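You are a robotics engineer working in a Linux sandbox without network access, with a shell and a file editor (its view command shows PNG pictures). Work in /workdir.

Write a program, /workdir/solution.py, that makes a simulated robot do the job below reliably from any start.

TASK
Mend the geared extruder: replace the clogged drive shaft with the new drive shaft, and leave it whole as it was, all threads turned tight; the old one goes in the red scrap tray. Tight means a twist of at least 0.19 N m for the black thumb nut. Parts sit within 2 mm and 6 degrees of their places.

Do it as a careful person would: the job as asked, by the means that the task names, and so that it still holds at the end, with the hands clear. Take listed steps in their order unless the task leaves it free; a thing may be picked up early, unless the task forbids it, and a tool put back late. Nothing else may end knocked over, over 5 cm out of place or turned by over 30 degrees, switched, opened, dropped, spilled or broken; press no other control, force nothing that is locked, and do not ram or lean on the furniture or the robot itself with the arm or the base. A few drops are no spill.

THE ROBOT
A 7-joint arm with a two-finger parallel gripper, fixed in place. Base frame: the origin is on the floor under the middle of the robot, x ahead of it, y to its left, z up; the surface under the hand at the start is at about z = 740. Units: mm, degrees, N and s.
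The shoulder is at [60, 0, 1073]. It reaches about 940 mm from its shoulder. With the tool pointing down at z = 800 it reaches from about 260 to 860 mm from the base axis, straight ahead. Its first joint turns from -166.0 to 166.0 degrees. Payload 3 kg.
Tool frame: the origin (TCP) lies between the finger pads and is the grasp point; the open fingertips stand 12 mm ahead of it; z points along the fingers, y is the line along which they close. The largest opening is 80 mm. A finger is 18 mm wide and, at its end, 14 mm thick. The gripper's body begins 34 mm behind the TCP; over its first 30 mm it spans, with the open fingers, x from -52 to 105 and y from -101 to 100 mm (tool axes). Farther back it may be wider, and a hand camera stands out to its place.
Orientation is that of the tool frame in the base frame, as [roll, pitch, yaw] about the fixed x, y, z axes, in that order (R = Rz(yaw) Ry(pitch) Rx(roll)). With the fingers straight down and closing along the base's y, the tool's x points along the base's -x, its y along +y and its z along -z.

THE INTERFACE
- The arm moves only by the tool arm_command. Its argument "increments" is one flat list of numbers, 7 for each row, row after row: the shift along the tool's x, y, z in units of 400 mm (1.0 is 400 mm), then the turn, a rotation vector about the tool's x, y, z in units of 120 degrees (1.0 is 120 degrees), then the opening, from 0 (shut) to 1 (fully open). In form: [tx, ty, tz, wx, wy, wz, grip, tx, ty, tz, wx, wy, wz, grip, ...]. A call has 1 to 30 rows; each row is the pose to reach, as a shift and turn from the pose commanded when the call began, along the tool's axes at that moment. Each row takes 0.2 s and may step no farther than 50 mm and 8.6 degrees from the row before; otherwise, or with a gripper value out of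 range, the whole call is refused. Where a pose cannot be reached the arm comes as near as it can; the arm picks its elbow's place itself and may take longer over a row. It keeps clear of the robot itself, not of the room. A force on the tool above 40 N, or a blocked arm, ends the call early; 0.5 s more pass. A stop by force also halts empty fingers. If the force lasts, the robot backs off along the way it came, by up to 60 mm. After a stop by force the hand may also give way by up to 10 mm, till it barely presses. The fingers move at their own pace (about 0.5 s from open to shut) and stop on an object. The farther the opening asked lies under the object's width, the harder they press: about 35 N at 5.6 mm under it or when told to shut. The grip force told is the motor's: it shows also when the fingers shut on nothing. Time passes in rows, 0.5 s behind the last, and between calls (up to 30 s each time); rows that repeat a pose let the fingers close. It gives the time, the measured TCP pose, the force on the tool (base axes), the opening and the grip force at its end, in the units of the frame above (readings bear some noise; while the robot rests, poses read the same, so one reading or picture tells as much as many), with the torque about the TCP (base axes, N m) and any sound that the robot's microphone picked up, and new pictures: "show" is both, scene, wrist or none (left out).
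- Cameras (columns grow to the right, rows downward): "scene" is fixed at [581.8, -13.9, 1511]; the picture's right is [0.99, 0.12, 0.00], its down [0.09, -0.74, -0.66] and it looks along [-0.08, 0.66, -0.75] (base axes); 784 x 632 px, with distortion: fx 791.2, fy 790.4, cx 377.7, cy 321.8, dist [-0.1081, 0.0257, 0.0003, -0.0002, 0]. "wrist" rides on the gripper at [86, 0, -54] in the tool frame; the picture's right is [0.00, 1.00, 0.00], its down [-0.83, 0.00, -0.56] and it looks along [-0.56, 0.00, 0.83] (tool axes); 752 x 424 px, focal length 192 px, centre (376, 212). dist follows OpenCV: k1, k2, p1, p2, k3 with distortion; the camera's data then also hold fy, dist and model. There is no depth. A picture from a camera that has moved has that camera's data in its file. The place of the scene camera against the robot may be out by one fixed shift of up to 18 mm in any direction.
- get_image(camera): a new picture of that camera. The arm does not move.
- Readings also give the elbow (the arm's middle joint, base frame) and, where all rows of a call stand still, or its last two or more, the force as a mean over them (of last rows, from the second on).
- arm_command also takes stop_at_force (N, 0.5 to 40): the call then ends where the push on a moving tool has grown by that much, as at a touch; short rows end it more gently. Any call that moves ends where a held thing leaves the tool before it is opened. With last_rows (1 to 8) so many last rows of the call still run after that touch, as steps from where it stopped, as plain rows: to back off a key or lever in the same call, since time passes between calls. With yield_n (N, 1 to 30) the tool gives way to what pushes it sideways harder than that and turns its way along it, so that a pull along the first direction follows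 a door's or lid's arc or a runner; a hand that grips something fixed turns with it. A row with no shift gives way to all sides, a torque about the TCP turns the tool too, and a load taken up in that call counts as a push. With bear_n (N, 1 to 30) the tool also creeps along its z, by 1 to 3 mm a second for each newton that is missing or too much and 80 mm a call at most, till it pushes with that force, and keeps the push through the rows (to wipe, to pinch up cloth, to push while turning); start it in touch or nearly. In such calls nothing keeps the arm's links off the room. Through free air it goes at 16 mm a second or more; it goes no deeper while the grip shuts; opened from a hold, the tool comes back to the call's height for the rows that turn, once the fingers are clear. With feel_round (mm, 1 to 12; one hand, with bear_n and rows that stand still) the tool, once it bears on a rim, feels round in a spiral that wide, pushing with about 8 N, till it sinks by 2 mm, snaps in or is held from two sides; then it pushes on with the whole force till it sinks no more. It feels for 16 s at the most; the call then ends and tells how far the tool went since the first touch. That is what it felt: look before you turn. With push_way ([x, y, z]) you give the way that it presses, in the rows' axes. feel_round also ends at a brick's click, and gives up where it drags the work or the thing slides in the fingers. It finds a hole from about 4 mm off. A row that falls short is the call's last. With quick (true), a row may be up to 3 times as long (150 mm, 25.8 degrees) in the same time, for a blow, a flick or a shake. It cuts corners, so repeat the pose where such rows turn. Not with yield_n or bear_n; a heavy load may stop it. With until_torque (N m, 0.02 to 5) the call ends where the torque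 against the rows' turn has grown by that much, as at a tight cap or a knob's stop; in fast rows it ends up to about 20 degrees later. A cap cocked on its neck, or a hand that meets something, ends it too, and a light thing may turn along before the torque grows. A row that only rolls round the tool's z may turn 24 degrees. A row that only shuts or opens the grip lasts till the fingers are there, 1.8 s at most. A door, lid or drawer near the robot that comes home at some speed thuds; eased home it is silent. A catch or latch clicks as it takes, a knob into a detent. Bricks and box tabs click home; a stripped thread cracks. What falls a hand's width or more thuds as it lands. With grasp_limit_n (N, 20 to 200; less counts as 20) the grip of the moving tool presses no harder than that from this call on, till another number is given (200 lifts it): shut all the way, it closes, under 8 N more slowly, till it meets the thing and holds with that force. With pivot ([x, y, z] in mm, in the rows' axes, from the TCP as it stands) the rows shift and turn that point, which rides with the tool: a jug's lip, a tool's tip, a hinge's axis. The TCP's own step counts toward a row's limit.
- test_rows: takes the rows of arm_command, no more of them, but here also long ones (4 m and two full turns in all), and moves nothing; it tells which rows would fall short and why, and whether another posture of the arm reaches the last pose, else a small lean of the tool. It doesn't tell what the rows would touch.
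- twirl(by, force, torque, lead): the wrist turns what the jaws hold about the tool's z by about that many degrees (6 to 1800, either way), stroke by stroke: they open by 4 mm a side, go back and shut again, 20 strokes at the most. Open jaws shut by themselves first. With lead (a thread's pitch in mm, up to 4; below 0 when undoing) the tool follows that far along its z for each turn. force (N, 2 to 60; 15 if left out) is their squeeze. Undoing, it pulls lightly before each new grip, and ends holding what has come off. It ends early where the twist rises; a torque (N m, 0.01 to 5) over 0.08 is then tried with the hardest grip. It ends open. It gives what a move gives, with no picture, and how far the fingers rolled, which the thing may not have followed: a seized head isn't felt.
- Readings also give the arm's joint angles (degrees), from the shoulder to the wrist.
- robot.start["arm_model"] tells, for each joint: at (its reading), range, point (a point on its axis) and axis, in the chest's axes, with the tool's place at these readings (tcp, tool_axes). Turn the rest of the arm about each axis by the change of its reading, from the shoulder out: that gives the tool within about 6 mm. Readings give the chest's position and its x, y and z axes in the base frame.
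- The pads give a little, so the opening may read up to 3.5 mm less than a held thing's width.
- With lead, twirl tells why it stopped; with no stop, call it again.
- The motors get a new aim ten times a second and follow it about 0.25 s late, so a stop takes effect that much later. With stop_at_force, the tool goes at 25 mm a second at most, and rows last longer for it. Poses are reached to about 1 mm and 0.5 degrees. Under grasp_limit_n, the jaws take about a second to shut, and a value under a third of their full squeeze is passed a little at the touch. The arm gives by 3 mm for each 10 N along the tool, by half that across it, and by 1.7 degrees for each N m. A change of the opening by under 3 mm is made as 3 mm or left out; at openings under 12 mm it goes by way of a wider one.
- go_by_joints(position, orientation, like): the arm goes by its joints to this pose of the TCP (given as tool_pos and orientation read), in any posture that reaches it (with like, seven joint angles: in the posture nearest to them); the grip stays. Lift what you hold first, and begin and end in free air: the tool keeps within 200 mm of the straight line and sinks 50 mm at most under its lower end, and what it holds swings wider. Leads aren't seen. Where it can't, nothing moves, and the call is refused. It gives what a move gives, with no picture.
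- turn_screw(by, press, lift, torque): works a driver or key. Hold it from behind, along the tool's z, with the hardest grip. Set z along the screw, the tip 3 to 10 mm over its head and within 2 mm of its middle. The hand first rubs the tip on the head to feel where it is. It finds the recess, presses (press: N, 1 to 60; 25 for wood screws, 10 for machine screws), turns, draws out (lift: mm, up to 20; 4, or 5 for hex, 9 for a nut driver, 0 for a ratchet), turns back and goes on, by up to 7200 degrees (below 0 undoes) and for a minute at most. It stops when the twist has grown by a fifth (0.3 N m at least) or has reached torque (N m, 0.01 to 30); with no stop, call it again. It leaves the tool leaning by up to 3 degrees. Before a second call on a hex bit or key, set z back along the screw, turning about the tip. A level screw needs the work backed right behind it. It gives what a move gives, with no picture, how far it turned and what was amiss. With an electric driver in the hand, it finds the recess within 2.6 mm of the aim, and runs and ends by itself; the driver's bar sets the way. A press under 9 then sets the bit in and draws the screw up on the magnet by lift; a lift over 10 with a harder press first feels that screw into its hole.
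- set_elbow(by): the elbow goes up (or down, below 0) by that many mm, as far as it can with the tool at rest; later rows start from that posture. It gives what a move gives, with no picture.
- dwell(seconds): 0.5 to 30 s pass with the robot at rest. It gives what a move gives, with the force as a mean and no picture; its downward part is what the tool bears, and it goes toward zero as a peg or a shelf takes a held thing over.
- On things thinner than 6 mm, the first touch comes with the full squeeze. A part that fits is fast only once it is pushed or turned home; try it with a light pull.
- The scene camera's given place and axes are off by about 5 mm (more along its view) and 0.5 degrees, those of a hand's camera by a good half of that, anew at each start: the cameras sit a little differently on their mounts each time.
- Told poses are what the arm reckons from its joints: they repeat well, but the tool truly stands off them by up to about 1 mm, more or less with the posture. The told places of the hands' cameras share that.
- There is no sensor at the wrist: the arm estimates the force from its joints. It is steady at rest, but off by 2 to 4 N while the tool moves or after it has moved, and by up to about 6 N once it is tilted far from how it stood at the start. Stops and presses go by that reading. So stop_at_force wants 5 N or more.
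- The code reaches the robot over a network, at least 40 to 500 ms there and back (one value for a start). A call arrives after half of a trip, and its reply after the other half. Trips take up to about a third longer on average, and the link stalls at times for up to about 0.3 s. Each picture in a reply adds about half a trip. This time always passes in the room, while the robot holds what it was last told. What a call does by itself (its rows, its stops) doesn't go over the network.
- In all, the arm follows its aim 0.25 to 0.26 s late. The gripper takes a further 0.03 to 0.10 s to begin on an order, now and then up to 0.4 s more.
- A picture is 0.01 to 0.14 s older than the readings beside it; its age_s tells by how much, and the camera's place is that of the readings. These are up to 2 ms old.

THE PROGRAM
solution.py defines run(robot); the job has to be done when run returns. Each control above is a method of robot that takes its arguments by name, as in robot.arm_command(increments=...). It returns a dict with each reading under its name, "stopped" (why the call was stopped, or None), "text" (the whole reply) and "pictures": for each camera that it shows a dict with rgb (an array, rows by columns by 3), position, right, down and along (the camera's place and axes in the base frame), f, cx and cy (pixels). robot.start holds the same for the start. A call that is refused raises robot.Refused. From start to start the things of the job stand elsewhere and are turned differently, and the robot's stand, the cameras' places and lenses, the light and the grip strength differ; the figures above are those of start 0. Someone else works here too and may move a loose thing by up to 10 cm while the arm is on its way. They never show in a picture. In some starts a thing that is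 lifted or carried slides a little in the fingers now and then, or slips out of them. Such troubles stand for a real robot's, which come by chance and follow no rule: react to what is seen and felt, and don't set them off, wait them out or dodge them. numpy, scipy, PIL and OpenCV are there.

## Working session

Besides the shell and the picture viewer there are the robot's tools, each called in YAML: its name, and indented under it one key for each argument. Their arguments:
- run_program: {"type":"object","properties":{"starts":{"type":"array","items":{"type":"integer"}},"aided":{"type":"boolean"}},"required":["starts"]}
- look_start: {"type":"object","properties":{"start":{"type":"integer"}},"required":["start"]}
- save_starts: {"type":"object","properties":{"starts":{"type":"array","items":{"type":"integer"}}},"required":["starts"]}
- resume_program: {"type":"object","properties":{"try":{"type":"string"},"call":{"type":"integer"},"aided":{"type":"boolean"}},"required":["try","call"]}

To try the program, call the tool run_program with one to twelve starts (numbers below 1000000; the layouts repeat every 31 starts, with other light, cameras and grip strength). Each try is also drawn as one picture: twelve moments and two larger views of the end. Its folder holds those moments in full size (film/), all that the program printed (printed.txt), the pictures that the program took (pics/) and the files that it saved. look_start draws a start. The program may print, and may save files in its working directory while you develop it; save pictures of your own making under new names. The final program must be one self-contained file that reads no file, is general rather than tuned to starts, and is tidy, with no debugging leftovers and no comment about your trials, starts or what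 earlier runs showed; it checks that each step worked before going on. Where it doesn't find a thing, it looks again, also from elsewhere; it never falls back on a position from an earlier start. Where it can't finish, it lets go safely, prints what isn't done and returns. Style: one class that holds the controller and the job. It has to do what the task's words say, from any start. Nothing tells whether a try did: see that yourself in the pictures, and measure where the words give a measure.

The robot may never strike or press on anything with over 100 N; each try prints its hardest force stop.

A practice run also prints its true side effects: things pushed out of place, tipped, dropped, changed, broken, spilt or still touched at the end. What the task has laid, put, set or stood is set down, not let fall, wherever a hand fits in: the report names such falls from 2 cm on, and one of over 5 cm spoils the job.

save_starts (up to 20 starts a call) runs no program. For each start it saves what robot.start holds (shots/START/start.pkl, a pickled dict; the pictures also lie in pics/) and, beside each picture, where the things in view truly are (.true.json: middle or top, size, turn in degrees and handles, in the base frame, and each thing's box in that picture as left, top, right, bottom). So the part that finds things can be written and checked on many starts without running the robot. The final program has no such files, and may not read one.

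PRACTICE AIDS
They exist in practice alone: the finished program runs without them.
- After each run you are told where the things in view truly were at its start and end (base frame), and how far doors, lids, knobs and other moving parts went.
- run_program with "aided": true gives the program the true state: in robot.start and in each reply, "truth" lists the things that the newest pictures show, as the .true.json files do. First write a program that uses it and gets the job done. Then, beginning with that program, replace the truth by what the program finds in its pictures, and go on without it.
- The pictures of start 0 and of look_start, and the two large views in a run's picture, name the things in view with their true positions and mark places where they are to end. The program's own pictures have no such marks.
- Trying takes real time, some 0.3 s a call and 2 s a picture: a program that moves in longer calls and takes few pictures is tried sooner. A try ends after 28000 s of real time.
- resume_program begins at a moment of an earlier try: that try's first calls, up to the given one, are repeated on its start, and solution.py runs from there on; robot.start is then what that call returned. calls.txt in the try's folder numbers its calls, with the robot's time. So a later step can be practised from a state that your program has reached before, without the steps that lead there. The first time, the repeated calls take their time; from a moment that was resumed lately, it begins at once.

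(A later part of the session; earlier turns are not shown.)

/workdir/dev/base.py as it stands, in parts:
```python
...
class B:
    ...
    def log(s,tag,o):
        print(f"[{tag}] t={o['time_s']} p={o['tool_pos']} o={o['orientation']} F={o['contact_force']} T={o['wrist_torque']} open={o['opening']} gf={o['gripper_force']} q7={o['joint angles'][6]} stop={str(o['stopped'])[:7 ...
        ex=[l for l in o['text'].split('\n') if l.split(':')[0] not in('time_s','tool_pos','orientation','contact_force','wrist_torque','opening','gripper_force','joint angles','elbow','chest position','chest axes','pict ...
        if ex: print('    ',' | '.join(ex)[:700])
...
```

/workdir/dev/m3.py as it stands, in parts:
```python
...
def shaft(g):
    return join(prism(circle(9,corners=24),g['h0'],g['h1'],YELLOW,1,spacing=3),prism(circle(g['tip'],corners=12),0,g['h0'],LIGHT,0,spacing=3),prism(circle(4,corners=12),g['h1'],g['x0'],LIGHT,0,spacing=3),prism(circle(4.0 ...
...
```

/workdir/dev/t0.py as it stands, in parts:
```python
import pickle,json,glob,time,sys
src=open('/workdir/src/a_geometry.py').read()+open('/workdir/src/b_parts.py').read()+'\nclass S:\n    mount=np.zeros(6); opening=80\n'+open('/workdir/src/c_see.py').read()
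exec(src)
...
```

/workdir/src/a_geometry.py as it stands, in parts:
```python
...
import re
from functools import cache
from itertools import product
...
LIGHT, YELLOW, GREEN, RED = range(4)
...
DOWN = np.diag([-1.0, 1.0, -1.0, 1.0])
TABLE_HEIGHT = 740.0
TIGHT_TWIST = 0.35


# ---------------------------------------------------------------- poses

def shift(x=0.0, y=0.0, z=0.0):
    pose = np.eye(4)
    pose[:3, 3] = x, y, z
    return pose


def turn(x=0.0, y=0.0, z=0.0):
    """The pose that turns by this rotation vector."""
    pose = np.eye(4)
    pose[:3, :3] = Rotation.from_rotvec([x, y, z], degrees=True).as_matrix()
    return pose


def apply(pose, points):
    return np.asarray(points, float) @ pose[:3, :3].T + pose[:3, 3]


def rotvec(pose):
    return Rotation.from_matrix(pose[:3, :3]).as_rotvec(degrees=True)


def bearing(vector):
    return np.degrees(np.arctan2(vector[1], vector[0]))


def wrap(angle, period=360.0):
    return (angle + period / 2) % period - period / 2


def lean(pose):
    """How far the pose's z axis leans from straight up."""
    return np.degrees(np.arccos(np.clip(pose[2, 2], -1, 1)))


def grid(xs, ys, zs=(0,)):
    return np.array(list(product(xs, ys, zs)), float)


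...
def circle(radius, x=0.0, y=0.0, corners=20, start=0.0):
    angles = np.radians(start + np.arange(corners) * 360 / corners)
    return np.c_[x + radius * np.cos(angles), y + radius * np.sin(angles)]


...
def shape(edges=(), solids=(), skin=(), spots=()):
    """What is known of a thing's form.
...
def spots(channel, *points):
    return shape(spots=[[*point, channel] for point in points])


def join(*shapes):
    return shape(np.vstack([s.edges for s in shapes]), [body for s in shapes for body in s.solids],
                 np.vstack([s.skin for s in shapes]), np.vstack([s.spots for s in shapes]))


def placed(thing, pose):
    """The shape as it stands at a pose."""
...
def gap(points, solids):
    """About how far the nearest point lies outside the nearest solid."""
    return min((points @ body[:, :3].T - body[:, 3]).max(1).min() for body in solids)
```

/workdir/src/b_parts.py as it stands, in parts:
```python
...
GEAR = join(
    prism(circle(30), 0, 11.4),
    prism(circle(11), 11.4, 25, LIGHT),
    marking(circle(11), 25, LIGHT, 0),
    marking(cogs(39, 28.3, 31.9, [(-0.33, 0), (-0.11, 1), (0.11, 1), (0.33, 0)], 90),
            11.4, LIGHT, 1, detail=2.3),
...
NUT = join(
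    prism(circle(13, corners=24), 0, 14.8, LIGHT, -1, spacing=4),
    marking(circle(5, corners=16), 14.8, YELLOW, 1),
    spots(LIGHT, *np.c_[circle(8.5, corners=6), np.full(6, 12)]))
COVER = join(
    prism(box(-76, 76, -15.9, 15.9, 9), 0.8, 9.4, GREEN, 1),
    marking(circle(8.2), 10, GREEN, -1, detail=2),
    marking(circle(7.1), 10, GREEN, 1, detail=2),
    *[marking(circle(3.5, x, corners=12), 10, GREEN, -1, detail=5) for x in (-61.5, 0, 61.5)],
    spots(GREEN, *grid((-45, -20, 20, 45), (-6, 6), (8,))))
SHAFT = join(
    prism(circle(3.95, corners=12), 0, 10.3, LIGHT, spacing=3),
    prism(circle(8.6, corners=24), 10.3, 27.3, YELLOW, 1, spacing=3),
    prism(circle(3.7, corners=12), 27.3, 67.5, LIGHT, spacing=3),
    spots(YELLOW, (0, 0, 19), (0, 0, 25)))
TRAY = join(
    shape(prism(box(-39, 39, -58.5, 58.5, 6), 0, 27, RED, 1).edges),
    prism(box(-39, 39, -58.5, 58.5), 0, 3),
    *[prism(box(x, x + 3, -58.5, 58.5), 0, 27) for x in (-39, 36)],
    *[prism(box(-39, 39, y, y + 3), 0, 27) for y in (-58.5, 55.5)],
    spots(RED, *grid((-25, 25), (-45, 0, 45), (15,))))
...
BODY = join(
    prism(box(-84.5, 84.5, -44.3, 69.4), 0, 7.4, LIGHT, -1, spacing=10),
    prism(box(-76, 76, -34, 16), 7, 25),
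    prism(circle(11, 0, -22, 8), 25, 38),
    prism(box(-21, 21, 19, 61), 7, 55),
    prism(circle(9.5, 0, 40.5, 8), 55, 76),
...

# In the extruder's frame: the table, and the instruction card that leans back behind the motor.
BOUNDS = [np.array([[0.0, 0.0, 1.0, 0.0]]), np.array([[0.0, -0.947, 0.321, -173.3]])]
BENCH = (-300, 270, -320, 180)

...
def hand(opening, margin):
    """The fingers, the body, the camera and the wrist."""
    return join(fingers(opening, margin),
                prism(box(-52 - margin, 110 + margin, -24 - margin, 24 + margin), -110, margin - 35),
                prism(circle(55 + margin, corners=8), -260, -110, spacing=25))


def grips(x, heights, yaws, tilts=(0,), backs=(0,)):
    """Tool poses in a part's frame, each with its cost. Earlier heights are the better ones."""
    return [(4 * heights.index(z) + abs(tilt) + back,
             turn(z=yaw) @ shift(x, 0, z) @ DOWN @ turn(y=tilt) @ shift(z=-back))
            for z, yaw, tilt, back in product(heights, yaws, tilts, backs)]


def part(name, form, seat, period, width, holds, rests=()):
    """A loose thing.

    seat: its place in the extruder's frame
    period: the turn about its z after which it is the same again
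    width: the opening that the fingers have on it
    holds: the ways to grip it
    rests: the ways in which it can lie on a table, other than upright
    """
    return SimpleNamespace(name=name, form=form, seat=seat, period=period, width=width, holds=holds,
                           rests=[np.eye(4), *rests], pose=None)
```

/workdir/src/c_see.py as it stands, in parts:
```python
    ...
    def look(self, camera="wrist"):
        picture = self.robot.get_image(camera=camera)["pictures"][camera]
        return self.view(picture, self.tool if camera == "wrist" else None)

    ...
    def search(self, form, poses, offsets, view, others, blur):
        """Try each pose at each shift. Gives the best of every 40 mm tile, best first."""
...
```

```bash
cd /workdir; python3 - <<'E'
s=open('src/b_parts.py').read()
i=s.index('def part(')
s=s[:i]+'''def loose(name, form, seat=None, period=15, width=0, holds=(), rests=()):
    """A loose thing.

    seat: its place in the extruder's frame
    period: the turn about its z after which it is the same again (15 for round things)
    width: its width between the fingers
    holds: the ways to grip it
    rests: the ways in which it can lie on the table, other than upright
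    """
    return SimpleNamespace(name=name, form=form, seat=seat, period=period, width=width, holds=holds,
                           rests=rests, pose=None)


class ExtruderMender:
    """The controller and the job.

    An InterruptedError is a mishap after which a step is tried again; a RuntimeError ends the job.
    """

    def __init__(self, robot):
        self.robot = robot
        self.shoulder = np.add(robot.start["chest position"], robot.start["arm_model"]["point"][0])
        self.mount = np.zeros(6)
        self.frame = self.held = self.grip = None
        self.jaws = robot.start["opening"]
        self.note(robot.start)

        around = range(0, 360, 15)
        nut_holds = grips(0, (14,), around)
        shaft_holds = (grips(0, (56, 61, 48), around, (0, 8, -8, 16, -16, 24, -24))
                       + grips(0, (56,), range(0, 360, 90), (-70, -76), (4, 6, 8, 10, 12)))
        lying = [shift(-26, 0, 10.2) @ turn(y=93.5)]
        self.gear = loose("big gear", GEAR, shift(z=56), 120, 22, grips(0, (25,), around))
        self.nuts = [loose(f"{side} thumb nut", NUT, shift(x, 0, 56), width=27, holds=nut_holds)
                     for side, x in (("left", -61.5), ("right", 61.5))]
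        self.cover = loose("bearing cover", COVER, shift(z=46), 180, 32, grips(-36, (13,), (0, 180)))
        self.cover.holds = [(0, turn(z=yaw) @ shift(-36, 0, 13) @ turn(z=180) @ DOWN) for yaw in (0, 180)]
        self.old, self.new = (loose(f"{age} drive shaft", SHAFT, shift(z=16), width=7.5,
                                    holds=shaft_holds, rests=lying) for age in ("clogged", "new"))
        self.tray = loose("scrap tray", TRAY, period=180)
        self.things = [self.gear, *self.nuts, self.cover, self.old, self.new, self.tray]
'''
s=s.replace('''

# In the extruder's frame: the table''','''

WHOLE = join(BODY, placed(GEAR, shift(z=56)), placed(COVER, shift(z=46)),
             *[placed(NUT, shift(x, 0, 56)) for x in (-61.5, 61.5)],
             shape(solids=placed(SHAFT, shift(z=16)).solids))
WHOLE.spots = spots(GREEN, *grid((-43, 43), (-8, 8), (54,))).spots

# In the extruder's frame: the table''')
s=s.replace('''        self.cover = loose("bearing cover", COVER, shift(z=46), 180, 32, grips(-36, (13,), (0, 180)))
        self.cover.holds = [(0, turn(z=yaw) @ shift(-36, 0, 13) @ turn(z=180) @ DOWN) for yaw in (0, 180)]
''','''        self.cover = loose("bearing cover", COVER, shift(z=46), 180, 32, grips(36, (13,), (0, 180)))
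''')
open('src/b_parts.py','w').write(s)
s=open('src/a_geometry.py').read()
s=s.replace("TIGHT_TWIST = 0.35\n","TIGHT_TWIST = 0.35\nHOVER = 36.0\nSPARE_OPENING = 14.0\n")
open('src/a_geometry.py','w').write(s)
E
cat > src/d_move.py <<'E'

    # ------------------------------------------------------------ moving

    def note(self, reply):
        """Keep the readings of a reply, and notice when the held part is gone."""
        self.tool = shift(*reply["tool_pos"])
        self.tool[:3, :3] = Rotation.from_euler("xyz", reply["orientation"], degrees=True).as_matrix()
        self.opening, self.stopped = reply["opening"], reply["stopped"] or ""
        if self.held:
            part = self.held
            part.pose = self.tool @ inv(self.grip)
            if "left the tool" in self.stopped or self.opening < part.width / 3:
                self.held = None
                raise InterruptedError(f"the {part.name} slipped out of the fingers")

    def order(self, control, **arguments):
        reply = getattr(self.robot, control)(**arguments)
        self.note(reply)
        return reply

    def rows(self, poses):
        steps = [inv(self.tool) @ pose for pose in poses]
        return [float(value) for step in steps
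                for value in (*step[:3, 3] / 400, *rotvec(step) / 120, self.jaws / 80)]

    def azimuth(self, pose):
        return bearing(pose[:3, 3] - self.shoulder)

    def roll(self, pose):
        """About how the arm's last joint stands with the tool at this pose."""
        return wrap(self.azimuth(pose) - bearing(pose[:2, 1]) + 135) - 45

    def path(self, start, goal, step):
        """Poses along the straight line, turning the way round that the last joint allows."""
        swing = wrap(self.azimuth(goal) - self.azimuth(start)) - self.roll(goal) + self.roll(start)
        tilt = rotvec(inv(start) @ turn(z=-swing) @ goal)
        line = goal[:3, 3] - start[:3, 3]
        count = int(max(norm(line) / step, (abs(swing) + norm(tilt)) / 7.5)) + 1
        poses = []
        for share in np.arange(1, count + 1) / count:
            poses.append(turn(z=swing * share) @ start @ turn(*tilt * share))
            poses[-1][:3, 3] = start[:3, 3] + line * share
        return poses

    def follow(self, goal, step, **options):
        """Go straight toward a pose until it is reached or the robot stops."""
        while True:
            poses = self.path(self.tool, goal, step)
            rows = poses[:20]
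            self.order("arm_command", increments=self.rows(rows + rows[-1:]), **options)
            if self.stopped or len(poses) <= 20 or norm(self.tool[:3, 3] - rows[-1][:3, 3]) > 8:
                return

    def move(self, goal, within=2.0):
        """Go straight to a pose through free air."""
        for _ in range(3):
            if norm(self.tool[:3, 3] - goal[:3, 3]) + norm(rotvec(inv(goal) @ self.tool)) / 2 < within:
                return
            self.follow(goal, 25 if self.held else 40)
            if self.stopped:
                raise InterruptedError(f"a move was stopped: {self.stopped}")
        if norm(self.tool[:3, 3] - goal[:3, 3]) > 4:
            raise InterruptedError("the arm fell short of a pose")

    def lower(self, goal, force=7):
        """Go down gently as far as a pose or a touch. Gives how far above the pose it ended."""
        self.follow(goal, 3, stop_at_force=force)
        return self.tool[2, 3] - goal[2, 3]

    def rise(self, height):
        self.move(shift(z=height) @ self.tool)

    def set_jaws(self, opening):
        self.jaws = opening
        self.order("arm_command", increments=self.rows([self.tool] * 3))

    def release(self):
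        part, self.held = self.held, None
        self.set_jaws(part.width + SPARE_OPENING)

    # ------------------------------------------------------------ planning

    def surroundings(self, without=None):
        """The extruder and the loose things where they were last seen, but for the held one."""
        return join(placed(BODY, self.frame),
                    *[placed(thing.form, thing.pose) for thing in self.things
                      if thing.pose is not None and thing is not without and thing is not self.held])

    def is_free(self, tool, others, opening, margin, room=0.0):
        """Whether the hand keeps a margin to everything, and the held part this much room."""
        mine = placed(hand(round(opening), margin), tool)
        if (gap(apply(inv(self.frame), mine.skin), BOUNDS) < 0
                or gap(mine.skin, others.solids) < 0 or gap(others.skin, mine.solids) < 0):
            return False
        if not (self.held and room):
            return True
        load = placed(self.held.form, tool @ inv(self.grip))
        return gap(load.skin, others.solids) > room and gap(others.skin, load.solids) > room

    def in_reach(self, tool):
        """Whether the wrist is neither too far out nor too near, nor turned to the end."""
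        wrist = tool[:3, 3] - 210 * tool[:3, 2] - self.shoulder
        along = wrist @ tool[:3, 2]
        across = norm(wrist - along * tool[:3, 2])
        return 290 < np.hypot(along, across - 88) + 88 < 790 and -196 < self.roll(tool) < 105

    def choose(self, options, opening, target=None, room=0.0):
        """The best of some tool poses, each given with a cost, that is in reach and has room."""
        others, now = self.surroundings(target), self.roll(self.tool)
        ranked = [(cost + lean(pose @ DOWN) / 2 + abs(self.roll(pose)) / 15
                   + abs(self.roll(pose) - now) / 20 + 50 / margin, margin, pose)
                  for cost, pose in options if self.in_reach(pose) for margin in (10, 5, 2)]
        for _, margin, pose in sorted(ranked, key=lambda item: item[0]):
            if self.is_free(pose, others, opening, margin, room):
                return pose
        raise RuntimeError("no pose of the hand is both in reach and clear")

    def clear_height(self, poses, others):
        """By how much these poses have to be raised to pass over everything."""
        sway = 0.1 * norm(self.held.form.skin - self.grip[:3, 3], axis=1).max() if self.held else 0
        height = 0
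        for pose in poses:
            while height < 200 and not self.is_free(shift(z=height) @ pose, others,
                                                    self.opening, 5, 5 + sway):
                height += 5
        return height

    def travel(self, goal):
        """Go up, across and down to a pose, no higher than is needed."""
        level = max(self.tool[2, 3], goal[2, 3])
        start, end = (shift(z=level - pose[2, 3]) @ pose for pose in (self.tool, goal))
        over = shift(z=self.clear_height([start] + self.path(start, end, 12), self.surroundings()))
        for pose in (over @ start, over @ end, goal):
            self.move(pose)

    def upright(self, x, y, z, yaw=0):
        """The tool pointing down at a place in the extruder's frame, its camera to the front."""
        return self.frame @ shift(x, y, z) @ turn(z=90 + yaw) @ DOWN

    def outward(self, azimuth, radius, height):
        """The tool pointing down at a place round the shoulder, its camera to the robot."""
        return shift(*self.shoulder[:2]) @ turn(z=azimuth) @ shift(radius, 0, height) @ DOWN

    def swing(self, goal, like):
        """Go to a pose by the joints, in a posture like this one. False if that is refused."""
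        try:
            self.order("go_by_joints", position=goal[:3, 3].tolist(), like=[float(q) for q in like],
                       orientation=Rotation.from_matrix(goal[:3, :3]).as_euler("xyz", True).tolist())
        except self.robot.Refused:
            return False
        return True

    def unhook(self):
        """Get the forearm out from behind the stand's mast: swing back, fold, turn and unfold."""
        behind = (self.azimuth(self.tool) + more for more in (20, 35, 50, 65))
        if not any(self.swing(self.outward(azimuth, 400, 1100),
                              [min(azimuth, 160), -30, max(azimuth - 160, 0), 140, 0, 65, 0])
                   for azimuth in behind):
            raise RuntimeError("the arm can't leave its posture")
        fold = [(400, 1100), (380, 1250), (300, 1350), (200, 1380), (130, 1380), (90, 1380)]
        stops = [(170, *fold[0])] + [(180, *place) for place in fold]
        stops += [(azimuth, *fold[-1]) for azimuth in range(160, 79, -20)]
        for stop in stops + [(80, 200, 1380), (80, 300, 1300), (80, 400, 1100)]:
            self.follow(self.outward(*stop), 40)

    def swing_to(self, goal):
        """Go to a pose high over the table and take the ordinary posture, elbow up."""
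        like = [self.azimuth(goal), 0, 0, 110, 0, 70, 0]
        if not self.swing(goal, like):
            self.unhook()
            if not self.swing(goal, like):
                raise RuntimeError("the arm can't get to the extruder")
E
cat > src/e_find.py <<'E'

    # ------------------------------------------------------------ finding things

    def spot_extruder(self, view):
        """Look for the whole extruder anywhere in reach. Gives its frame, or None."""
        cells = grid(np.arange(-900, 960, 4), np.arange(-900, 900, 4), [TABLE_HEIGHT])
        cells = cells[np.abs(norm((cells - self.shoulder)[:, :2], axis=1) - 600) < 300]
        found = self.search(WHOLE, [turn(z=yaw) for yaw in range(0, 360, 8)], cells, view, [], 2)
        fits = [self.fit(WHOLE, pose @ turn(z=flip), [view], [], (8, 8, 8, 1, 1, 4), reaches=(6, 4, 2.5, 1.5))
                for pose in found[:5] for flip in (0, 180)]
        score, pose = max(fits, key=lambda item: item[0], default=(0, None))
        if score > 0.35:
            return shift(*pose[:2, 3], TABLE_HEIGHT) @ turn(z=bearing(pose[:2, 0]))
        return None

    def find_extruder(self):
        """Find the extruder with the scene camera, or else by looking round with the hand's."""
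        self.frame = self.spot_extruder(self.view(self.robot.start["pictures"]["scene"]))
        first = self.azimuth(self.tool)
        azimuths = sorted(range(-120, 121, 40), key=lambda azimuth: abs(azimuth - first))
        for azimuth, camera in product(azimuths, ("wrist", "scene")):
            if self.frame is not None:
                return
            self.swing_to(self.outward(azimuth, 520, TABLE_HEIGHT + 310))
            self.frame = self.spot_extruder(self.look(camera))
        raise RuntimeError("the extruder isn't to be seen")

    def measure_extruder(self):
        """Fix the extruder's frame and the wrist camera's mount from several views and a touch."""
        self.swing_to(self.upright(0, -170, 260))
        self.move(self.upright(0, -170, 190))
        views = [self.look()]
        near = grid(np.arange(-45, 45, 2.5), np.arange(-45, 45, 2.5))
        found = self.search(WHOLE, [self.frame @ turn(z=yaw) for yaw in (-3, 0, 3)], near, views[0], [], 1.5)
        if not found:
            raise RuntimeError("the hand's camera doesn't see the extruder")
        self.frame = self.fit(WHOLE, found[0], views, [], (5, 5, 0, 0, 0, 3))[1]
        for place in ((20, 0, 125, -85), (-20, 0, 125, 85), (0, 20, 125)):
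            self.move(self.upright(*place))
            views.append(self.look())
        mount_slack = (3, 3, 3, 0.5, 0.5, 0.5)
        self.frame = self.fit(WHOLE, self.frame, views, [], (5, 5, 2, 0, 0, 3, *mount_slack),
                              reaches=(10, 6, 4, 2.5))[1]
        self.jaws = self.gear.width + SPARE_OPENING
        self.move(self.upright(0, 0, 110))
        above = self.lower(self.upright(0, 0, 65))
        self.rise(HOVER)
        self.frame = shift(z=above + 65 - 79.4) @ self.frame
        score, self.frame = self.fit(WHOLE, self.frame, views, [], (3, 3, 0, 0, 0, 2, *mount_slack),
                                     reaches=(6, 4, 2.5, 1.5))
        if score < 0.4:
            raise RuntimeError("the pictures of the extruder don't agree")
        for part in (self.gear, *self.nuts, self.cover, self.old):
            part.pose = self.frame @ part.seat
        for thing in (self.tray, self.new):
            if not any(self.spot(thing, view) for view in views):
                self.seek(thing)

    def adopt(self, thing, poses, view, least):
        """Refine some guesses of a thing's pose and keep the best one, if it fits well enough."""
        others, fits = self.surroundings(thing).solids, []
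        for pose in poses:
            slack = (2, 2, 0, 0, 0, 4 * (thing.period > 15)) if lean(pose) < 1 else (2, 2, 1, 4, 4, 4)
            fits.append(self.fit(thing.form, pose, [view], others, slack))
        score, pose = max(fits, key=lambda item: item[0], default=(0, None))
        if score > least:
            thing.pose = pose
        return score > least

    def confirm(self, thing, view):
        """Whether a thing is within a few mm of where it was thought to be; refines its pose."""
        yaws = (-6, -3, 0, 3, 6) if thing.period > 15 else (0,)
        found = self.search(thing.form, [thing.pose @ turn(z=yaw) for yaw in yaws],
                            grid(range(-7, 8), range(-7, 8)), view, self.surroundings(thing).solids, 1.5)
        return self.adopt(thing, [thing.pose] + found[:2], view, 0.3)

    def spot(self, thing, view):
        """Look for a thing anywhere on the table that this picture shows."""
        cells = grid(np.arange(*BENCH[:2], 2.5), np.arange(*BENCH[2:], 2.5)) @ self.frame[:3, :3].T
        cells = cells[norm(apply(shift(*self.frame[:3, 3]), cells) - self.camera(view)[:3, 3], axis=1) < 380]
        poses = [turn(z=yaw) for yaw in (range(0, thing.period, 6) if thing.period > 15 else (0,))]
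        poses += [turn(z=yaw) @ rest for rest in thing.rests for yaw in range(0, 360, 8)]
        others = self.surroundings(thing)
        found = self.search(thing.form, [self.frame @ pose for pose in poses], cells, view, others.solids, 1.5)
        middle = thing.form.skin.mean(0, keepdims=True)
        found = [pose for pose in found[:40] if gap(apply(pose, middle), others.solids) > 2]
        return self.adopt(thing, found[:8], view, 0.35)

    def seek(self, thing):
        """Look for a thing from above: where it last was, then from all round the extruder."""
        places = [(0, -100), (0, 110), (-170, -80), (170, -80), (-170, 90), (170, 90), (0, -240)]
        if thing.pose is not None:
            places.insert(0, (inv(self.frame) @ thing.pose)[:2, 3])
        for x, y in places:
            options = [(abs(back) / 3, self.upright(x, y - back, 150) @ turn(y=tilt))
                       for back in range(-90, 181, 30) for tilt in (0, -15)]
            self.travel(self.choose(options, self.opening))
            if self.spot(thing, self.look()):
                return
        raise RuntimeError(f"the {thing.name} isn't to be seen")

    def check_grip(self):
        """See how the held part sits in the fingers: it may have slid or turned between them."""
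        part, view = self.held, self.look()
        offsets = grid(range(-9, 10), [0], range(-10, 21)) @ self.tool[:3, :3].T
        turned = [self.tool @ turn(y=pitch) @ inv(self.grip) for pitch in range(-24, 25, 4)]
        guesses = [part.pose] + self.search(part.form, turned, offsets, view, [], 1.5)[:3]
        slack = (1, 0.2, 1, 0.3, 2, 2 if part is self.gear else 0.2)
        fits = [self.fit(part.form, pose, [view], [], slack, self.tool) for pose in guesses]
        score, pose = max(fits, key=lambda item: item[0] + 0.04 * (item is fits[0]))
        if score > 0.25:
            part.pose, self.grip = pose, inv(pose) @ self.tool
E
cat > src/f_job.py <<'E'

    # ------------------------------------------------------------ handling a part

    def approach(self, thing, plan):
        """Hover over a tool pose that is planned from a thing's place, and see that it is there."""
        for _ in range(4):
            goal, before = plan(), thing.pose
            self.travel(shift(z=HOVER) @ goal)
            if self.confirm(thing, self.look()):
                goal = thing.pose @ inv(before) @ goal
                self.move(shift(z=HOVER) @ goal, 0.5)
                return goal
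            self.seek(thing)
        raise InterruptedError(f"the {thing.name} wasn't where it had been seen")

    def reach_for(self, part):
        """Bring the open fingers round a part."""
        self.jaws = part.width + SPARE_OPENING
        goal = self.approach(part, lambda: self.choose(
            [(cost, part.pose @ hold) for cost, hold in part.holds], self.jaws, part))
        if self.lower(goal) > 3:
            self.rise(HOVER)
            raise InterruptedError(f"the fingers met something over the {part.name}")

    def on_stud(self, nut):
        return norm((inv(self.frame @ nut.seat) @ nut.pose)[:2, 3]) < 4

    def pick(self, part):
        """Grip a part; a nut on its stud is unscrewed first."""
        self.reach_for(part)
        grip = inv(part.pose) @ self.tool
        if part.form is NUT and self.on_stud(part):
            self.unscrew(part)
        self.set_jaws(0)
        if abs(self.opening - part.width + 1) > 2.5:
            self.set_jaws(part.width + SPARE_OPENING)
            self.rise(HOVER)
            raise InterruptedError(f"the fingers didn't close on the {part.name}")
        self.held, self.grip = part, grip
        part.pose = self.tool @ inv(grip)

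    def unscrew(self, nut):
        for _ in range(6):
            self.order("twirl", by=-1800, force=30, lead=-1)
            if "come off" in self.stopped or "hold nothing" in self.stopped:
                return
        raise RuntimeError(f"the {nut.name} doesn't come off")

    def put_down(self, goal):
        """Lower the held part until it stands, and let go of it."""
        if self.lower(shift(z=-6) @ goal) > 22:
            self.rise(HOVER)
            raise InterruptedError(f"the {self.held.name} met something on its way down")
        self.release()
        self.rise(HOVER)

    def park(self, part):
        """Set the held part on a clear spot of the table in front of the extruder."""
        here = inv(self.frame) @ part.pose
        options = [(norm(place - here[:3, 3] * (1, 1, 0)) / 3,
                    self.frame @ shift(*place) @ turn(z=yaw) @ self.grip)
                   for place in grid(range(-180, 181, 20), range(-240, -89, 15))
                   for yaw in bearing(here[:2, 0]) + np.arange(0, 360, 30)]
        goal = self.choose(options, part.width + SPARE_OPENING, room=28)
        pose = goal @ inv(self.grip)
        self.travel(shift(z=HOVER) @ goal)
        self.check_grip()
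        self.move(shift(z=15) @ pose @ self.grip)
        self.put_down(pose @ self.grip)
        part.pose = pose

    def ways_into_tray(self):
        """Tool poses that bring the held shaft onto the tray's floor, the flatter the better."""
        square = turn(z=90 - bearing(self.grip[:2, 1]))
        options = []
        for slant, way, spin in product((90, 75, 60, 45, 35, 0), (70, 90, 110, 250, 270, 290), (0, 180)):
            pose = turn(z=way) @ shift(x=-32 * bool(slant)) @ turn(y=slant) @ turn(z=spin) @ square
            pose = shift(z=4 - apply(pose, SHAFT.skin)[:, 2].min()) @ pose
            tool = self.tray.pose @ pose @ self.grip
            if lean(tool @ DOWN) < 47:
                options.append((90 - slant + abs(wrap(way - 90, 180)) / 4, tool))
        return options

    def in_tray(self, shaft):
        ends = apply(inv(self.tray.pose) @ shaft.pose, [(0, 0, 0), (0, 0, 69)])
        return (np.abs(ends[:, :2]) < (41, 61)).all()

    def scrap(self, shaft):
        """Lay the held shaft in the tray."""
        opening = shaft.width + SPARE_OPENING
        goal = self.approach(self.tray, lambda: self.choose(self.ways_into_tray(), opening))
        pose = goal @ inv(self.grip)
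        self.check_grip()
        self.move(shift(z=HOVER) @ pose @ self.grip)
        self.put_down(pose @ self.grip)
        self.seek(shaft)
        if not self.in_tray(shaft):
            raise InterruptedError(f"the {shaft.name} isn't in the tray")

    def present(self, part, height):
        """Bring the held part over its seat. Gives the pose that it is to have at this height."""
        seat = self.frame @ shift(z=height) @ part.seat
        options = [(0, seat @ turn(z=yaw) @ self.grip) for yaw in range(0, 360, part.period)]
        goal = self.choose(options, part.width + SPARE_OPENING)
        self.travel(shift(z=self.clear_height([goal], self.surroundings())) @ goal)
        return goal @ inv(self.grip)

    def slide_on(self, pose, depth, sure):
        """From this depth above a pose, lower the held part. True if it came as near as is sure."""
        self.move(shift(z=depth) @ pose @ self.grip, 0.3)
        goal = shift(z=-1.5) @ pose @ self.grip
        return self.lower(goal) - 1.5 < sure

    def insert(self, part, height, depth):
        """Put the held part on or into its seat, which it enters by so many mm."""
        pose = self.present(part, height)
        for x, y in ((0, 0), (0, 0), *circle(1.3, corners=6), *circle(2.5, corners=10)):
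            self.check_grip()
            self.move(shift(x, y, self.held.pose[2, 3] - pose[2, 3]) @ pose @ self.grip)
            if self.slide_on(shift(x, y) @ pose, depth + 5, 2):
                return
            self.move(shift(z=pose[2, 3] + depth + 8 - part.pose[2, 3]) @ self.tool)
        raise RuntimeError(f"the {part.name} doesn't go to its seat")

    def leave_seated(self, part, height=0):
        """Let go of the held part and see that it sits where it should."""
        self.release()
        self.rise(HOVER)
        seat = self.frame @ shift(z=height) @ part.seat
        part.pose = seat @ turn(z=bearing((inv(seat) @ part.pose)[:2, 0]))
        if not self.confirm(part, self.look()) or norm((part.pose - seat)[:2, 3]) > 2.5:
            raise InterruptedError(f"the {part.name} doesn't sit right")

    def fit_shaft(self, shaft):
        self.insert(shaft, 0, 9)
        self.leave_seated(shaft)

    def fit_cover(self, cover):
        self.insert(cover, 0, 39)
        self.leave_seated(cover)

    def fit_nut(self, nut):
        self.insert(nut, 6, 5)
        self.leave_seated(nut, 6)

    def fit_gear(self, gear):
        """Find the turn at which the gear takes the shaft's hexagon, then mesh it with the pinion."""
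        pose = self.present(gear, 0)
        yaws = (0, 8.6, 17.1, 25.7, -25.7, -17.1, -8.6)
        for (x, y), yaw in product(((0, 0), (0, 0), *circle(1.3, corners=5)), yaws):
            if not yaw:
                self.check_grip()
            if self.slide_on(shift(x, y, 19) @ pose @ turn(z=yaw), 14, 2):
                break
            self.move(shift(z=pose[2, 3] + 34 - gear.pose[2, 3]) @ self.tool)
        else:
            raise RuntimeError("the big gear doesn't go onto the shaft")
        if not any(self.slide_on(shift(x, y) @ pose @ turn(z=yaw), 14, 2) for yaw in (0, 2.3, -2.3, 4.6, -4.6)):
            raise RuntimeError("the big gear doesn't mesh")
        self.leave_seated(gear)

    def tighten(self, nut):
        """Run a nut down its stud until it stands at the twist asked for."""
        self.reach_for(nut)
        for _ in range(8):
            reply = self.order("twirl", by=1800, force=30, lead=1, torque=TIGHT_TWIST)
            rolled = float(re.search(r"fingers rolled: (\S+)", reply["text"])[1])
            if "torque asked for" in self.stopped and rolled < 45:
                break
        else:
            raise RuntimeError(f"the {nut.name} doesn't get tight")
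        self.jaws = nut.width + SPARE_OPENING
        self.rise(HOVER)
        nut.pose = seat = self.frame @ nut.seat
        if not self.confirm(nut, self.look()) or norm((nut.pose - seat)[:2, 3]) > 1.5:
            raise InterruptedError(f"the {nut.name} hasn't come down onto the cover")

    # ------------------------------------------------------------ the job

    def carry(self, part, deliver):
        """Pick a part and hand it to a step. After a mishap, find it and do so again."""
        for _ in range(7):
            try:
                if not self.held:
                    self.pick(part)
                return deliver(part)
            except InterruptedError as mishap:
                print(f"Trying again: {mishap}.")
                if not self.held:
                    self.set_jaws(part.width + SPARE_OPENING)
                    self.seek(part)
        raise RuntimeError(f"the {part.name} can't be brought to its place")

    def steps(self):
        """The job as a list of what is to be done and how."""
        taken_off = [self.gear, *self.nuts, self.cover]
        steps = [("find the extruder", self.find_extruder), ("measure it", self.measure_extruder)]
        steps += [(f"take off the {part.name}", self.carry, part, self.park) for part in taken_off]
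        steps += [("scrap the clogged drive shaft", self.carry, self.old, self.scrap),
                  ("put in the new drive shaft", self.carry, self.new, self.fit_shaft),
                  ("put on the bearing cover", self.carry, self.cover, self.fit_cover)]
        for nut in self.nuts:
            steps += [(f"put on the {nut.name}", self.carry, nut, self.fit_nut),
                      (f"tighten the {nut.name}", self.tighten, nut)]
        return steps + [("put on the big gear", self.carry, self.gear, self.fit_gear)]

    def withdraw(self):
        """Set down what is still held and take the hand away."""
        if self.held:
            with suppress(InterruptedError, RuntimeError):
                self.park(self.held)
        with suppress(InterruptedError):
            if self.held:
                self.lower(shift(z=-150) @ self.tool)
                self.release()
        with suppress(InterruptedError):
            self.rise(max(0, TABLE_HEIGHT + 200 - self.tool[2, 3]))

    def run(self):
        to_do = self.steps()
        try:
            while to_do:
                _, step, *arguments = to_do[0]
                step(*arguments)
                to_do.pop(0)
            print("The extruder is mended.")
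        except (InterruptedError, RuntimeError, self.robot.Refused) as trouble:
            print(f"Giving up: {trouble}. Not done: {'; '.join(step[0] for step in to_do)}.")
        self.withdraw()


def run(robot):
    ExtruderMender(robot).run()
E
sed -i 's/^from functools import cache/from contextlib import suppress\nfrom functools import cache/' src/a_geometry.py
cat > dev/hook.py <<'E'


# ---- development only
import pickle, time, traceback, sys
class Rec:
    def __init__(s, robot):
        s.r = robot; s.start = robot.start; s.Refused = robot.Refused; s.n = 0; s.truth = {}; s.t = 0
        s.log = open('log.txt', 'w'); s.f = open('rec.pkl', 'wb'); pickle.dump(('start', {}, robot.start), s.f); s.see(robot.start)
    def see(s, o):
        s.t = o.get('time_s', s.t)
        if o.get('truth'): s.truth = o['truth']
    def say(s, *a): print(f'{s.n} t{s.t:.0f}', *a, file=s.log, flush=True)
    def __getattr__(s, name):
        def call(**kw):
            s.n += 1
            try: o = getattr(s.r, name)(**kw)
            except s.Refused as e:
                pickle.dump((name, kw, str(e)), s.f); s.say(name, 'REFUSED', str(e)[:200]); raise
            pickle.dump((name, kw, o), s.f); s.f.flush(); s.see(o)
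            if name == 'test_rows': s.say(name, o['text'][:300])
            elif name != 'get_image':
                m = s.m; p = np.array(o['tool_pos']); p = apply(inv(m.frame), p) if m.frame is not None else p
                s.say('  ', sys._getframe(3).f_code.co_name + '>' + sys._getframe(2).f_code.co_name, name[:5], p.round(1), 'q7', o['joint angles'][6], 'F', o['contact_force'], 'op', o['opening'],
                      (o['stopped'] or '')[:60], [l[-70:] for l in o['text'].split('\n') if l.startswith(('out of', 'fingers rolled', 'sound', 'heard', 'felt'))] or '')
            return o
        return call
def _wrap():
    C = ExtruderMender
    def rel(s, T): 
        L = inv(s.frame) @ T; return f'{L[:3,3].round(1)} yaw {bearing(L[:2,0]):.1f} lean {lean(L):.1f}'
    def true(s, th):
        key = {'big': 'big white', 'lef': 'thumb nut', 'rig': 'thumb nut', 'bea': 'cover', 'clo': 'clogged', 'new': 'new drive', 'scr': 'tray'}[th.name[:3]]
        h = {'big': 12.5, 'lef': 7.5, 'rig': 7.5, 'bea': 5, 'clo': 34.5, 'new': 34.5, 'scr': 27}[th.name[:3]]
        c = [t for t in s.robot.truth if key in t['name']]
        if not c or th.pose is None: return ''
        me = apply(th.pose, [0, 0, h]); t = min(c, key=lambda t: norm(me - t.get('centre', t.get('top'))))
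        return f"err {((me - t.get('centre', t.get('top'))) @ s.frame[:3,:3]).round(1)} true yaw {wrap(t['yaw'] - bearing(s.frame[:2,0])):.0f} tilt {t.get('tilt')}"
    fit, adopt, grip, carry, meas = C.fit, C.adopt, C.check_grip, C.carry, C.measure_extruder
    def fit2(s, *a, **k):
        r = fit(s, *a, **k); s.sc.append(round(float(r[0]), 2)); return r
    def adopt2(s, th, *a):
        s.sc = []; r = adopt(s, th, *a)
        s.robot.say(sys._getframe(1).f_code.co_name.upper(), th.name, r, s.sc, rel(s, th.pose) if th.pose is not None else '', true(s, th)); return r
    def grip2(s):
        s.sc = []; g = s.grip; grip(s); d = inv(s.grip) @ g
        s.robot.say('GRIP', s.held.name, s.sc, 'moved', d[:3, 3].round(1), rotvec(d).round(1), true(s, s.held))
    def carry2(s, p, d):
        s.robot.say('CARRY', p.name, d.__name__); return carry(s, p, d)
    def meas2(s):
        meas(s); s.robot.say('FRAME', s.frame[:3, 3].round(2), round(bearing(s.frame[:2, 0]), 2), s.mount.round(2))
    C.fit, C.adopt, C.check_grip, C.carry, C.measure_extruder, C.sc = fit2, adopt2, grip2, carry2, meas2, []
_wrap()
def run(robot):
    np.set_printoptions(suppress=True)
    r = Rec(robot); r.m = ExtruderMender(r)
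    try: EXPERIMENT(r.m, r) if 'EXPERIMENT' in globals() else r.m.run()
    except Exception: print(traceback.format_exc()[-900:])
    print('t', r.t, 'calls', r.n, 'cpu', round(time.process_time()))
E
cat > build.sh <<'E'
#!/bin/bash
# build.sh            -> the final file;  build.sh dev [experiment.py] -> with the logging hook
cd /workdir; cat src/[a-f]_*.py > solution.py
if [ "$1" = dev ]; then cat dev/hook.py >> solution.py; [ -n "$2" ] && cat "$2" >> solution.py; fi
python3 -m py_compile solution.py && wc -l solution.py
E
chmod +x build.sh; ./build.sh dev
python3 - <<'E'
import sys,time; sys.path.insert(0,'/workdir')
import pickle,numpy as np
from solution import *
# dry run with a kinematic fake robot and blind vision
class R:
    class Refused(Exception): pass
    def __init__(s,st):
        s.start=pickle.load(open(f'/workdir/shots/{st}/start.pkl','rb'))
r=R(0); m=ExtruderMender(r); t=time.time(); m.find_extruder(); print(m.frame.round(1),time.time()-t)
for p in (m.gear,*m.nuts,m.cover,m.old): p.pose=m.frame@p.seat
m.new.pose=m.frame@shift(-166,-101); m.tray.pose=m.frame@shift(205,15); m.tool=m.upright(0,0,120)
print('roll',m.roll(m.tool),m.roll(m.upright(0,0,120,85)))
for p in (m.gear,*m.nuts,m.cover,m.old,m.new):
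    t=time.time(); g=m.choose([(c,p.pose@h) for c,h in p.holds],p.width+14,p); L=inv(m.frame)@g
    print(p.name,L[:3,3].round(1),L[:3,0].round(2),round(m.roll(g)),round(time.time()-t,2))
    if p is m.old:
        m.held,m.grip,m.tool=p,inv(p.pose)@g,g; g=m.choose(m.ways_into_tray(),22); L=inv(m.frame)@g; print('tray',L[:3].round(2),m.roll(g)); m.held=None
    p.pose=None
print((inv(m.upright(0,0,0))@m.frame)[:3,:3].round(1), (inv(m.frame)@m.upright(0,0,0)@turn(y=-15))[:3,2], grips(0,(56,),(0,),(-70,))[0][1][:3,:3].round(2))
E
```

```text
1035 solution.py
[[ 7.000e-01  7.000e-01  0.000e+00  5.500e+02]
 [-7.000e-01  7.000e-01  0.000e+00  5.581e+02]
 [ 0.000e+00  0.000e+00  1.000e+00  7.400e+02]
 [ 0.000e+00  0.000e+00  0.000e+00  1.000e+00]] 7.493642330169678
roll 3.2444341953412845 -81.75556580465877
big gear [-0.  0. 81.] [-0. -1.  0.] 3 0.01
left thumb nut [-61.5   0.   70. ] [-0. -1.  0.] 8 0.01
right thumb nut [61.5  0.  70. ] [-0. -1.  0.] -2 0.01
bearing cover [-36.   0.  59.] [ 1. -0.  0.] -84 0.02
clogged drive shaft [-0.  0. 72.] [-0. -1.  0.] 3 0.04
tray [[ -0.    -1.     0.   205.  ]
 [ -0.82   0.     0.57  14.88]
 [ -0.57   0.    -0.82  52.14]] -12.154950499500785
new drive shaft [-166. -101.   56.] [ 0.26 -0.97  0.  ] 3 0.04
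[[-0. -1.  0.]
 [-1.  0.  0.]
 [ 0.  0. -1.]] [ 3.43922937e-17  2.58819045e-01 -9.65925826e-01] [[-0.34  0.    0.94]
 [ 0.    1.    0.  ]
 [-0.94  0.   -0.34]]
```

```bash
cd /workdir; sed -i 's/(-70, -76)/(70, 76)/' src/b_parts.py; ./build.sh dev
```

```text
1035 solution.py
```

run_program:
  starts: [0,16]
  aided: true

```text
start 0: the program ran to its end; ended at 140 s after 39 calls; force stops 0; side effects: none; picture: runs/027_start0/film.png
truly, at the start (base frame, mm): idler bearing middle [543.0, 543.0, 775.0], turned -45.0 degrees; new drive shaft middle [370.0, 605.0, 775.0], turned -26.0 degrees; green bearing cover middle [559.0, 559.0, 791.0], turned -45.0 degrees; small white gear middle [587.0, 587.0, 807.0], turned 45.0 degrees; big white gear middle [559.0, 559.0, 808.0], turned -45.0 degrees; black thumb nut middle [515.0, 602.0, 803.0], turned -45.0 degrees; black thumb nut middle [602.0, 515.0, 803.0], turned -45.0 degrees; clogged drive shaft middle [559.0, 559.0, 790.0], turned -45.0 degrees; red scrap tray top [714.0, 424.0, 744.0], turned -45.0 degrees; orange shaft holder middle [449.0, 689.0, 747.0], turned -45.0 degrees
truly, at the end (base frame, mm): idler bearing middle [543.0, 543.0, 775.0], turned -45.0 degrees; new drive shaft middle [370.0, 605.0, 775.0], turned -26.0 degrees; green bearing cover middle [559.0, 559.0, 791.0], turned -45.0 degrees; small white gear middle [587.0, 587.0, 807.0], turned 45.0 degrees; big white gear middle [559.0, 559.0, 808.0], turned -45.0 degrees; black thumb nut middle [515.0, 602.0, 803.0], turned -45.0 degrees; black thumb nut middle [602.0, 515.0, 803.0], turned -45.0 degrees; clogged drive shaft middle [559.0, 559.0, 790.0], turned -45.0 degrees; red scrap tray top [714.0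, 424.0, 744.0], turned -45.0 degrees; orange shaft holder middle [449.0, 689.0, 747.0], turned -45.0 degrees; red scrap tray middle [714.0, 424.0, 754.0], turned -45.0 degrees; narrow terminal block middle [328.0, 789.0, 754.0], turned -45.0 degrees
truly, parts that move: brown pizza box inner wall turns from 90 (shut) to 0 (open) degrees: 0 at the start, 0 to 0 on the way, 0 at the end; brown pizza box wall top turns from 90 (shut) to 0 (open) degrees: -0 at the start, -0 to -0 on the way, -0 at the end; brown pizza box front wall turns from 90 (shut) to 0 (open) degrees: -0 at the start, -0 to -0 on the way, -0 at the end; brown pizza box left front ear turns from 90 (shut) to 0 (open) degrees: -0 at the start, -0 to -0 on the way, -0 at the end; brown pizza box right front ear turns from 90 (shut) to 0 (open) degrees: -0 at the start, -0 to -0 on the way, -0 at the end
Trying again: the fingers didn't close on the big gear.
Giving up: the big gear isn't to be seen. Not done: take off the big gear; take off the left thumb nut; take off the right thumb nut; take off the bearing cover; scrap the clogged drive shaft; put in the new drive shaft; put on the bearing cover; put on the left thumb nut; tighten the left thumb nut; put on the right thumb nut; tighten the right thumb nut; put on the big gear.
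t 140.2 calls 39 cpu 93

start 16: the program ran to its end; ended at 523 s after 105 calls; force stops 0; side effects: none; picture: runs/027_start16/film.png
truly, at the start (base frame, mm): idler bearing middle [100.0, 668.0, 775.0], turned 0.0 degrees; new drive shaft middle [-130.0, 637.0, 775.0], turned 130.0 degrees; green bearing cover middle [100.0, 690.0, 791.0], turned 0.0 degrees; small white gear middle [100.0, 731.0, 807.0], turned 90.0 degrees; big white gear middle [100.0, 690.0, 808.0], turned 0.0 degrees; black thumb nut middle [38.0, 690.0, 803.0], turned 0.0 degrees; black thumb nut middle [162.0, 690.0, 803.0], turned 0.0 degrees; clogged drive shaft middle [100.0, 690.0, 790.0], turned 0.0 degrees; red scrap tray top [305.0, 705.0, 744.0], turned 0.0 degrees; orange shaft holder middle [-70.0, 705.0, 747.0], turned 0.0 degrees
truly, at the end (base frame, mm): idler bearing middle [100.0, 668.0, 775.0], turned 0.0 degrees; new drive shaft middle [-130.0, 637.0, 775.0], turned 130.0 degrees; green bearing cover middle [200.0, 541.0, 745.0], turned 30.0 degrees; small white gear middle [100.0, 731.0, 807.0], turned 90.0 degrees; big white gear middle [100.0, 586.0, 752.0], turned 1.0 degrees; black thumb nut middle [15.0, 589.0, 747.0], turned 157.0 degrees; black thumb nut middle [179.0, 600.0, 747.0], turned -169.0 degrees; clogged drive shaft middle [307.0, 706.0, 753.0], turned 2.0 degrees; red scrap tray top [305.0, 706.0, 744.0], turned 0.0 degrees; red scrap tray middle [305.0, 706.0, 754.0], turned 0.0 degrees; brown pizza box inner wall middle [480.0, 610.0, 741.0], turned to 0.0 degrees (shut 90.0, open 0.0); brown pizza box left front ear middle [534.0, 716.0, 741.0], turned to -0.0 degrees (shut 90.0, open 0.0); brown pizza box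 wall top middle [507.0, 610.0, 741.0], turned to -0.0 degrees (shut 90.0, open 0.0); brown pizza box front wall middle [535.0, 610.0, 741.0], turned to -0.0 degrees (shut 90.0, open 0.0); red printed pulley middle [590.0, 810.0, 748.0], turned 0.0 degrees; leaflet middle [47.0, 992.0, 873.0], turned -5.0 degrees
truly, parts that move: brown pizza box inner wall turns from 90 (shut) to 0 (open) degrees: 0 at the start, 0 to 0 on the way, 0 at the end; brown pizza box wall top turns from 90 (shut) to 0 (open) degrees: -0 at the start, -0 to -0 on the way, -0 at the end; brown pizza box left front ear turns from 90 (shut) to 0 (open) degrees: -0 at the start, -0 to -0 on the way, -0 at the end; brown pizza box front wall turns from 90 (shut) to 0 (open) degrees: -0 at the start, -0 to -0 on the way, -0 at the end; brown pizza box right front ear turns from 90 (shut) to 0 (open) degrees: -0 at the start, -0 to -0 on the way, -0 at the end
Giving up: no pose of the hand is both in reach and clear. Not done: put in the new drive shaft; put on the bearing cover; put on the left thumb nut; tighten the left thumb nut; put on the right thumb nut; tighten the right thumb nut; put on the big gear.
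t 522.6 calls 105 cpu 33
```

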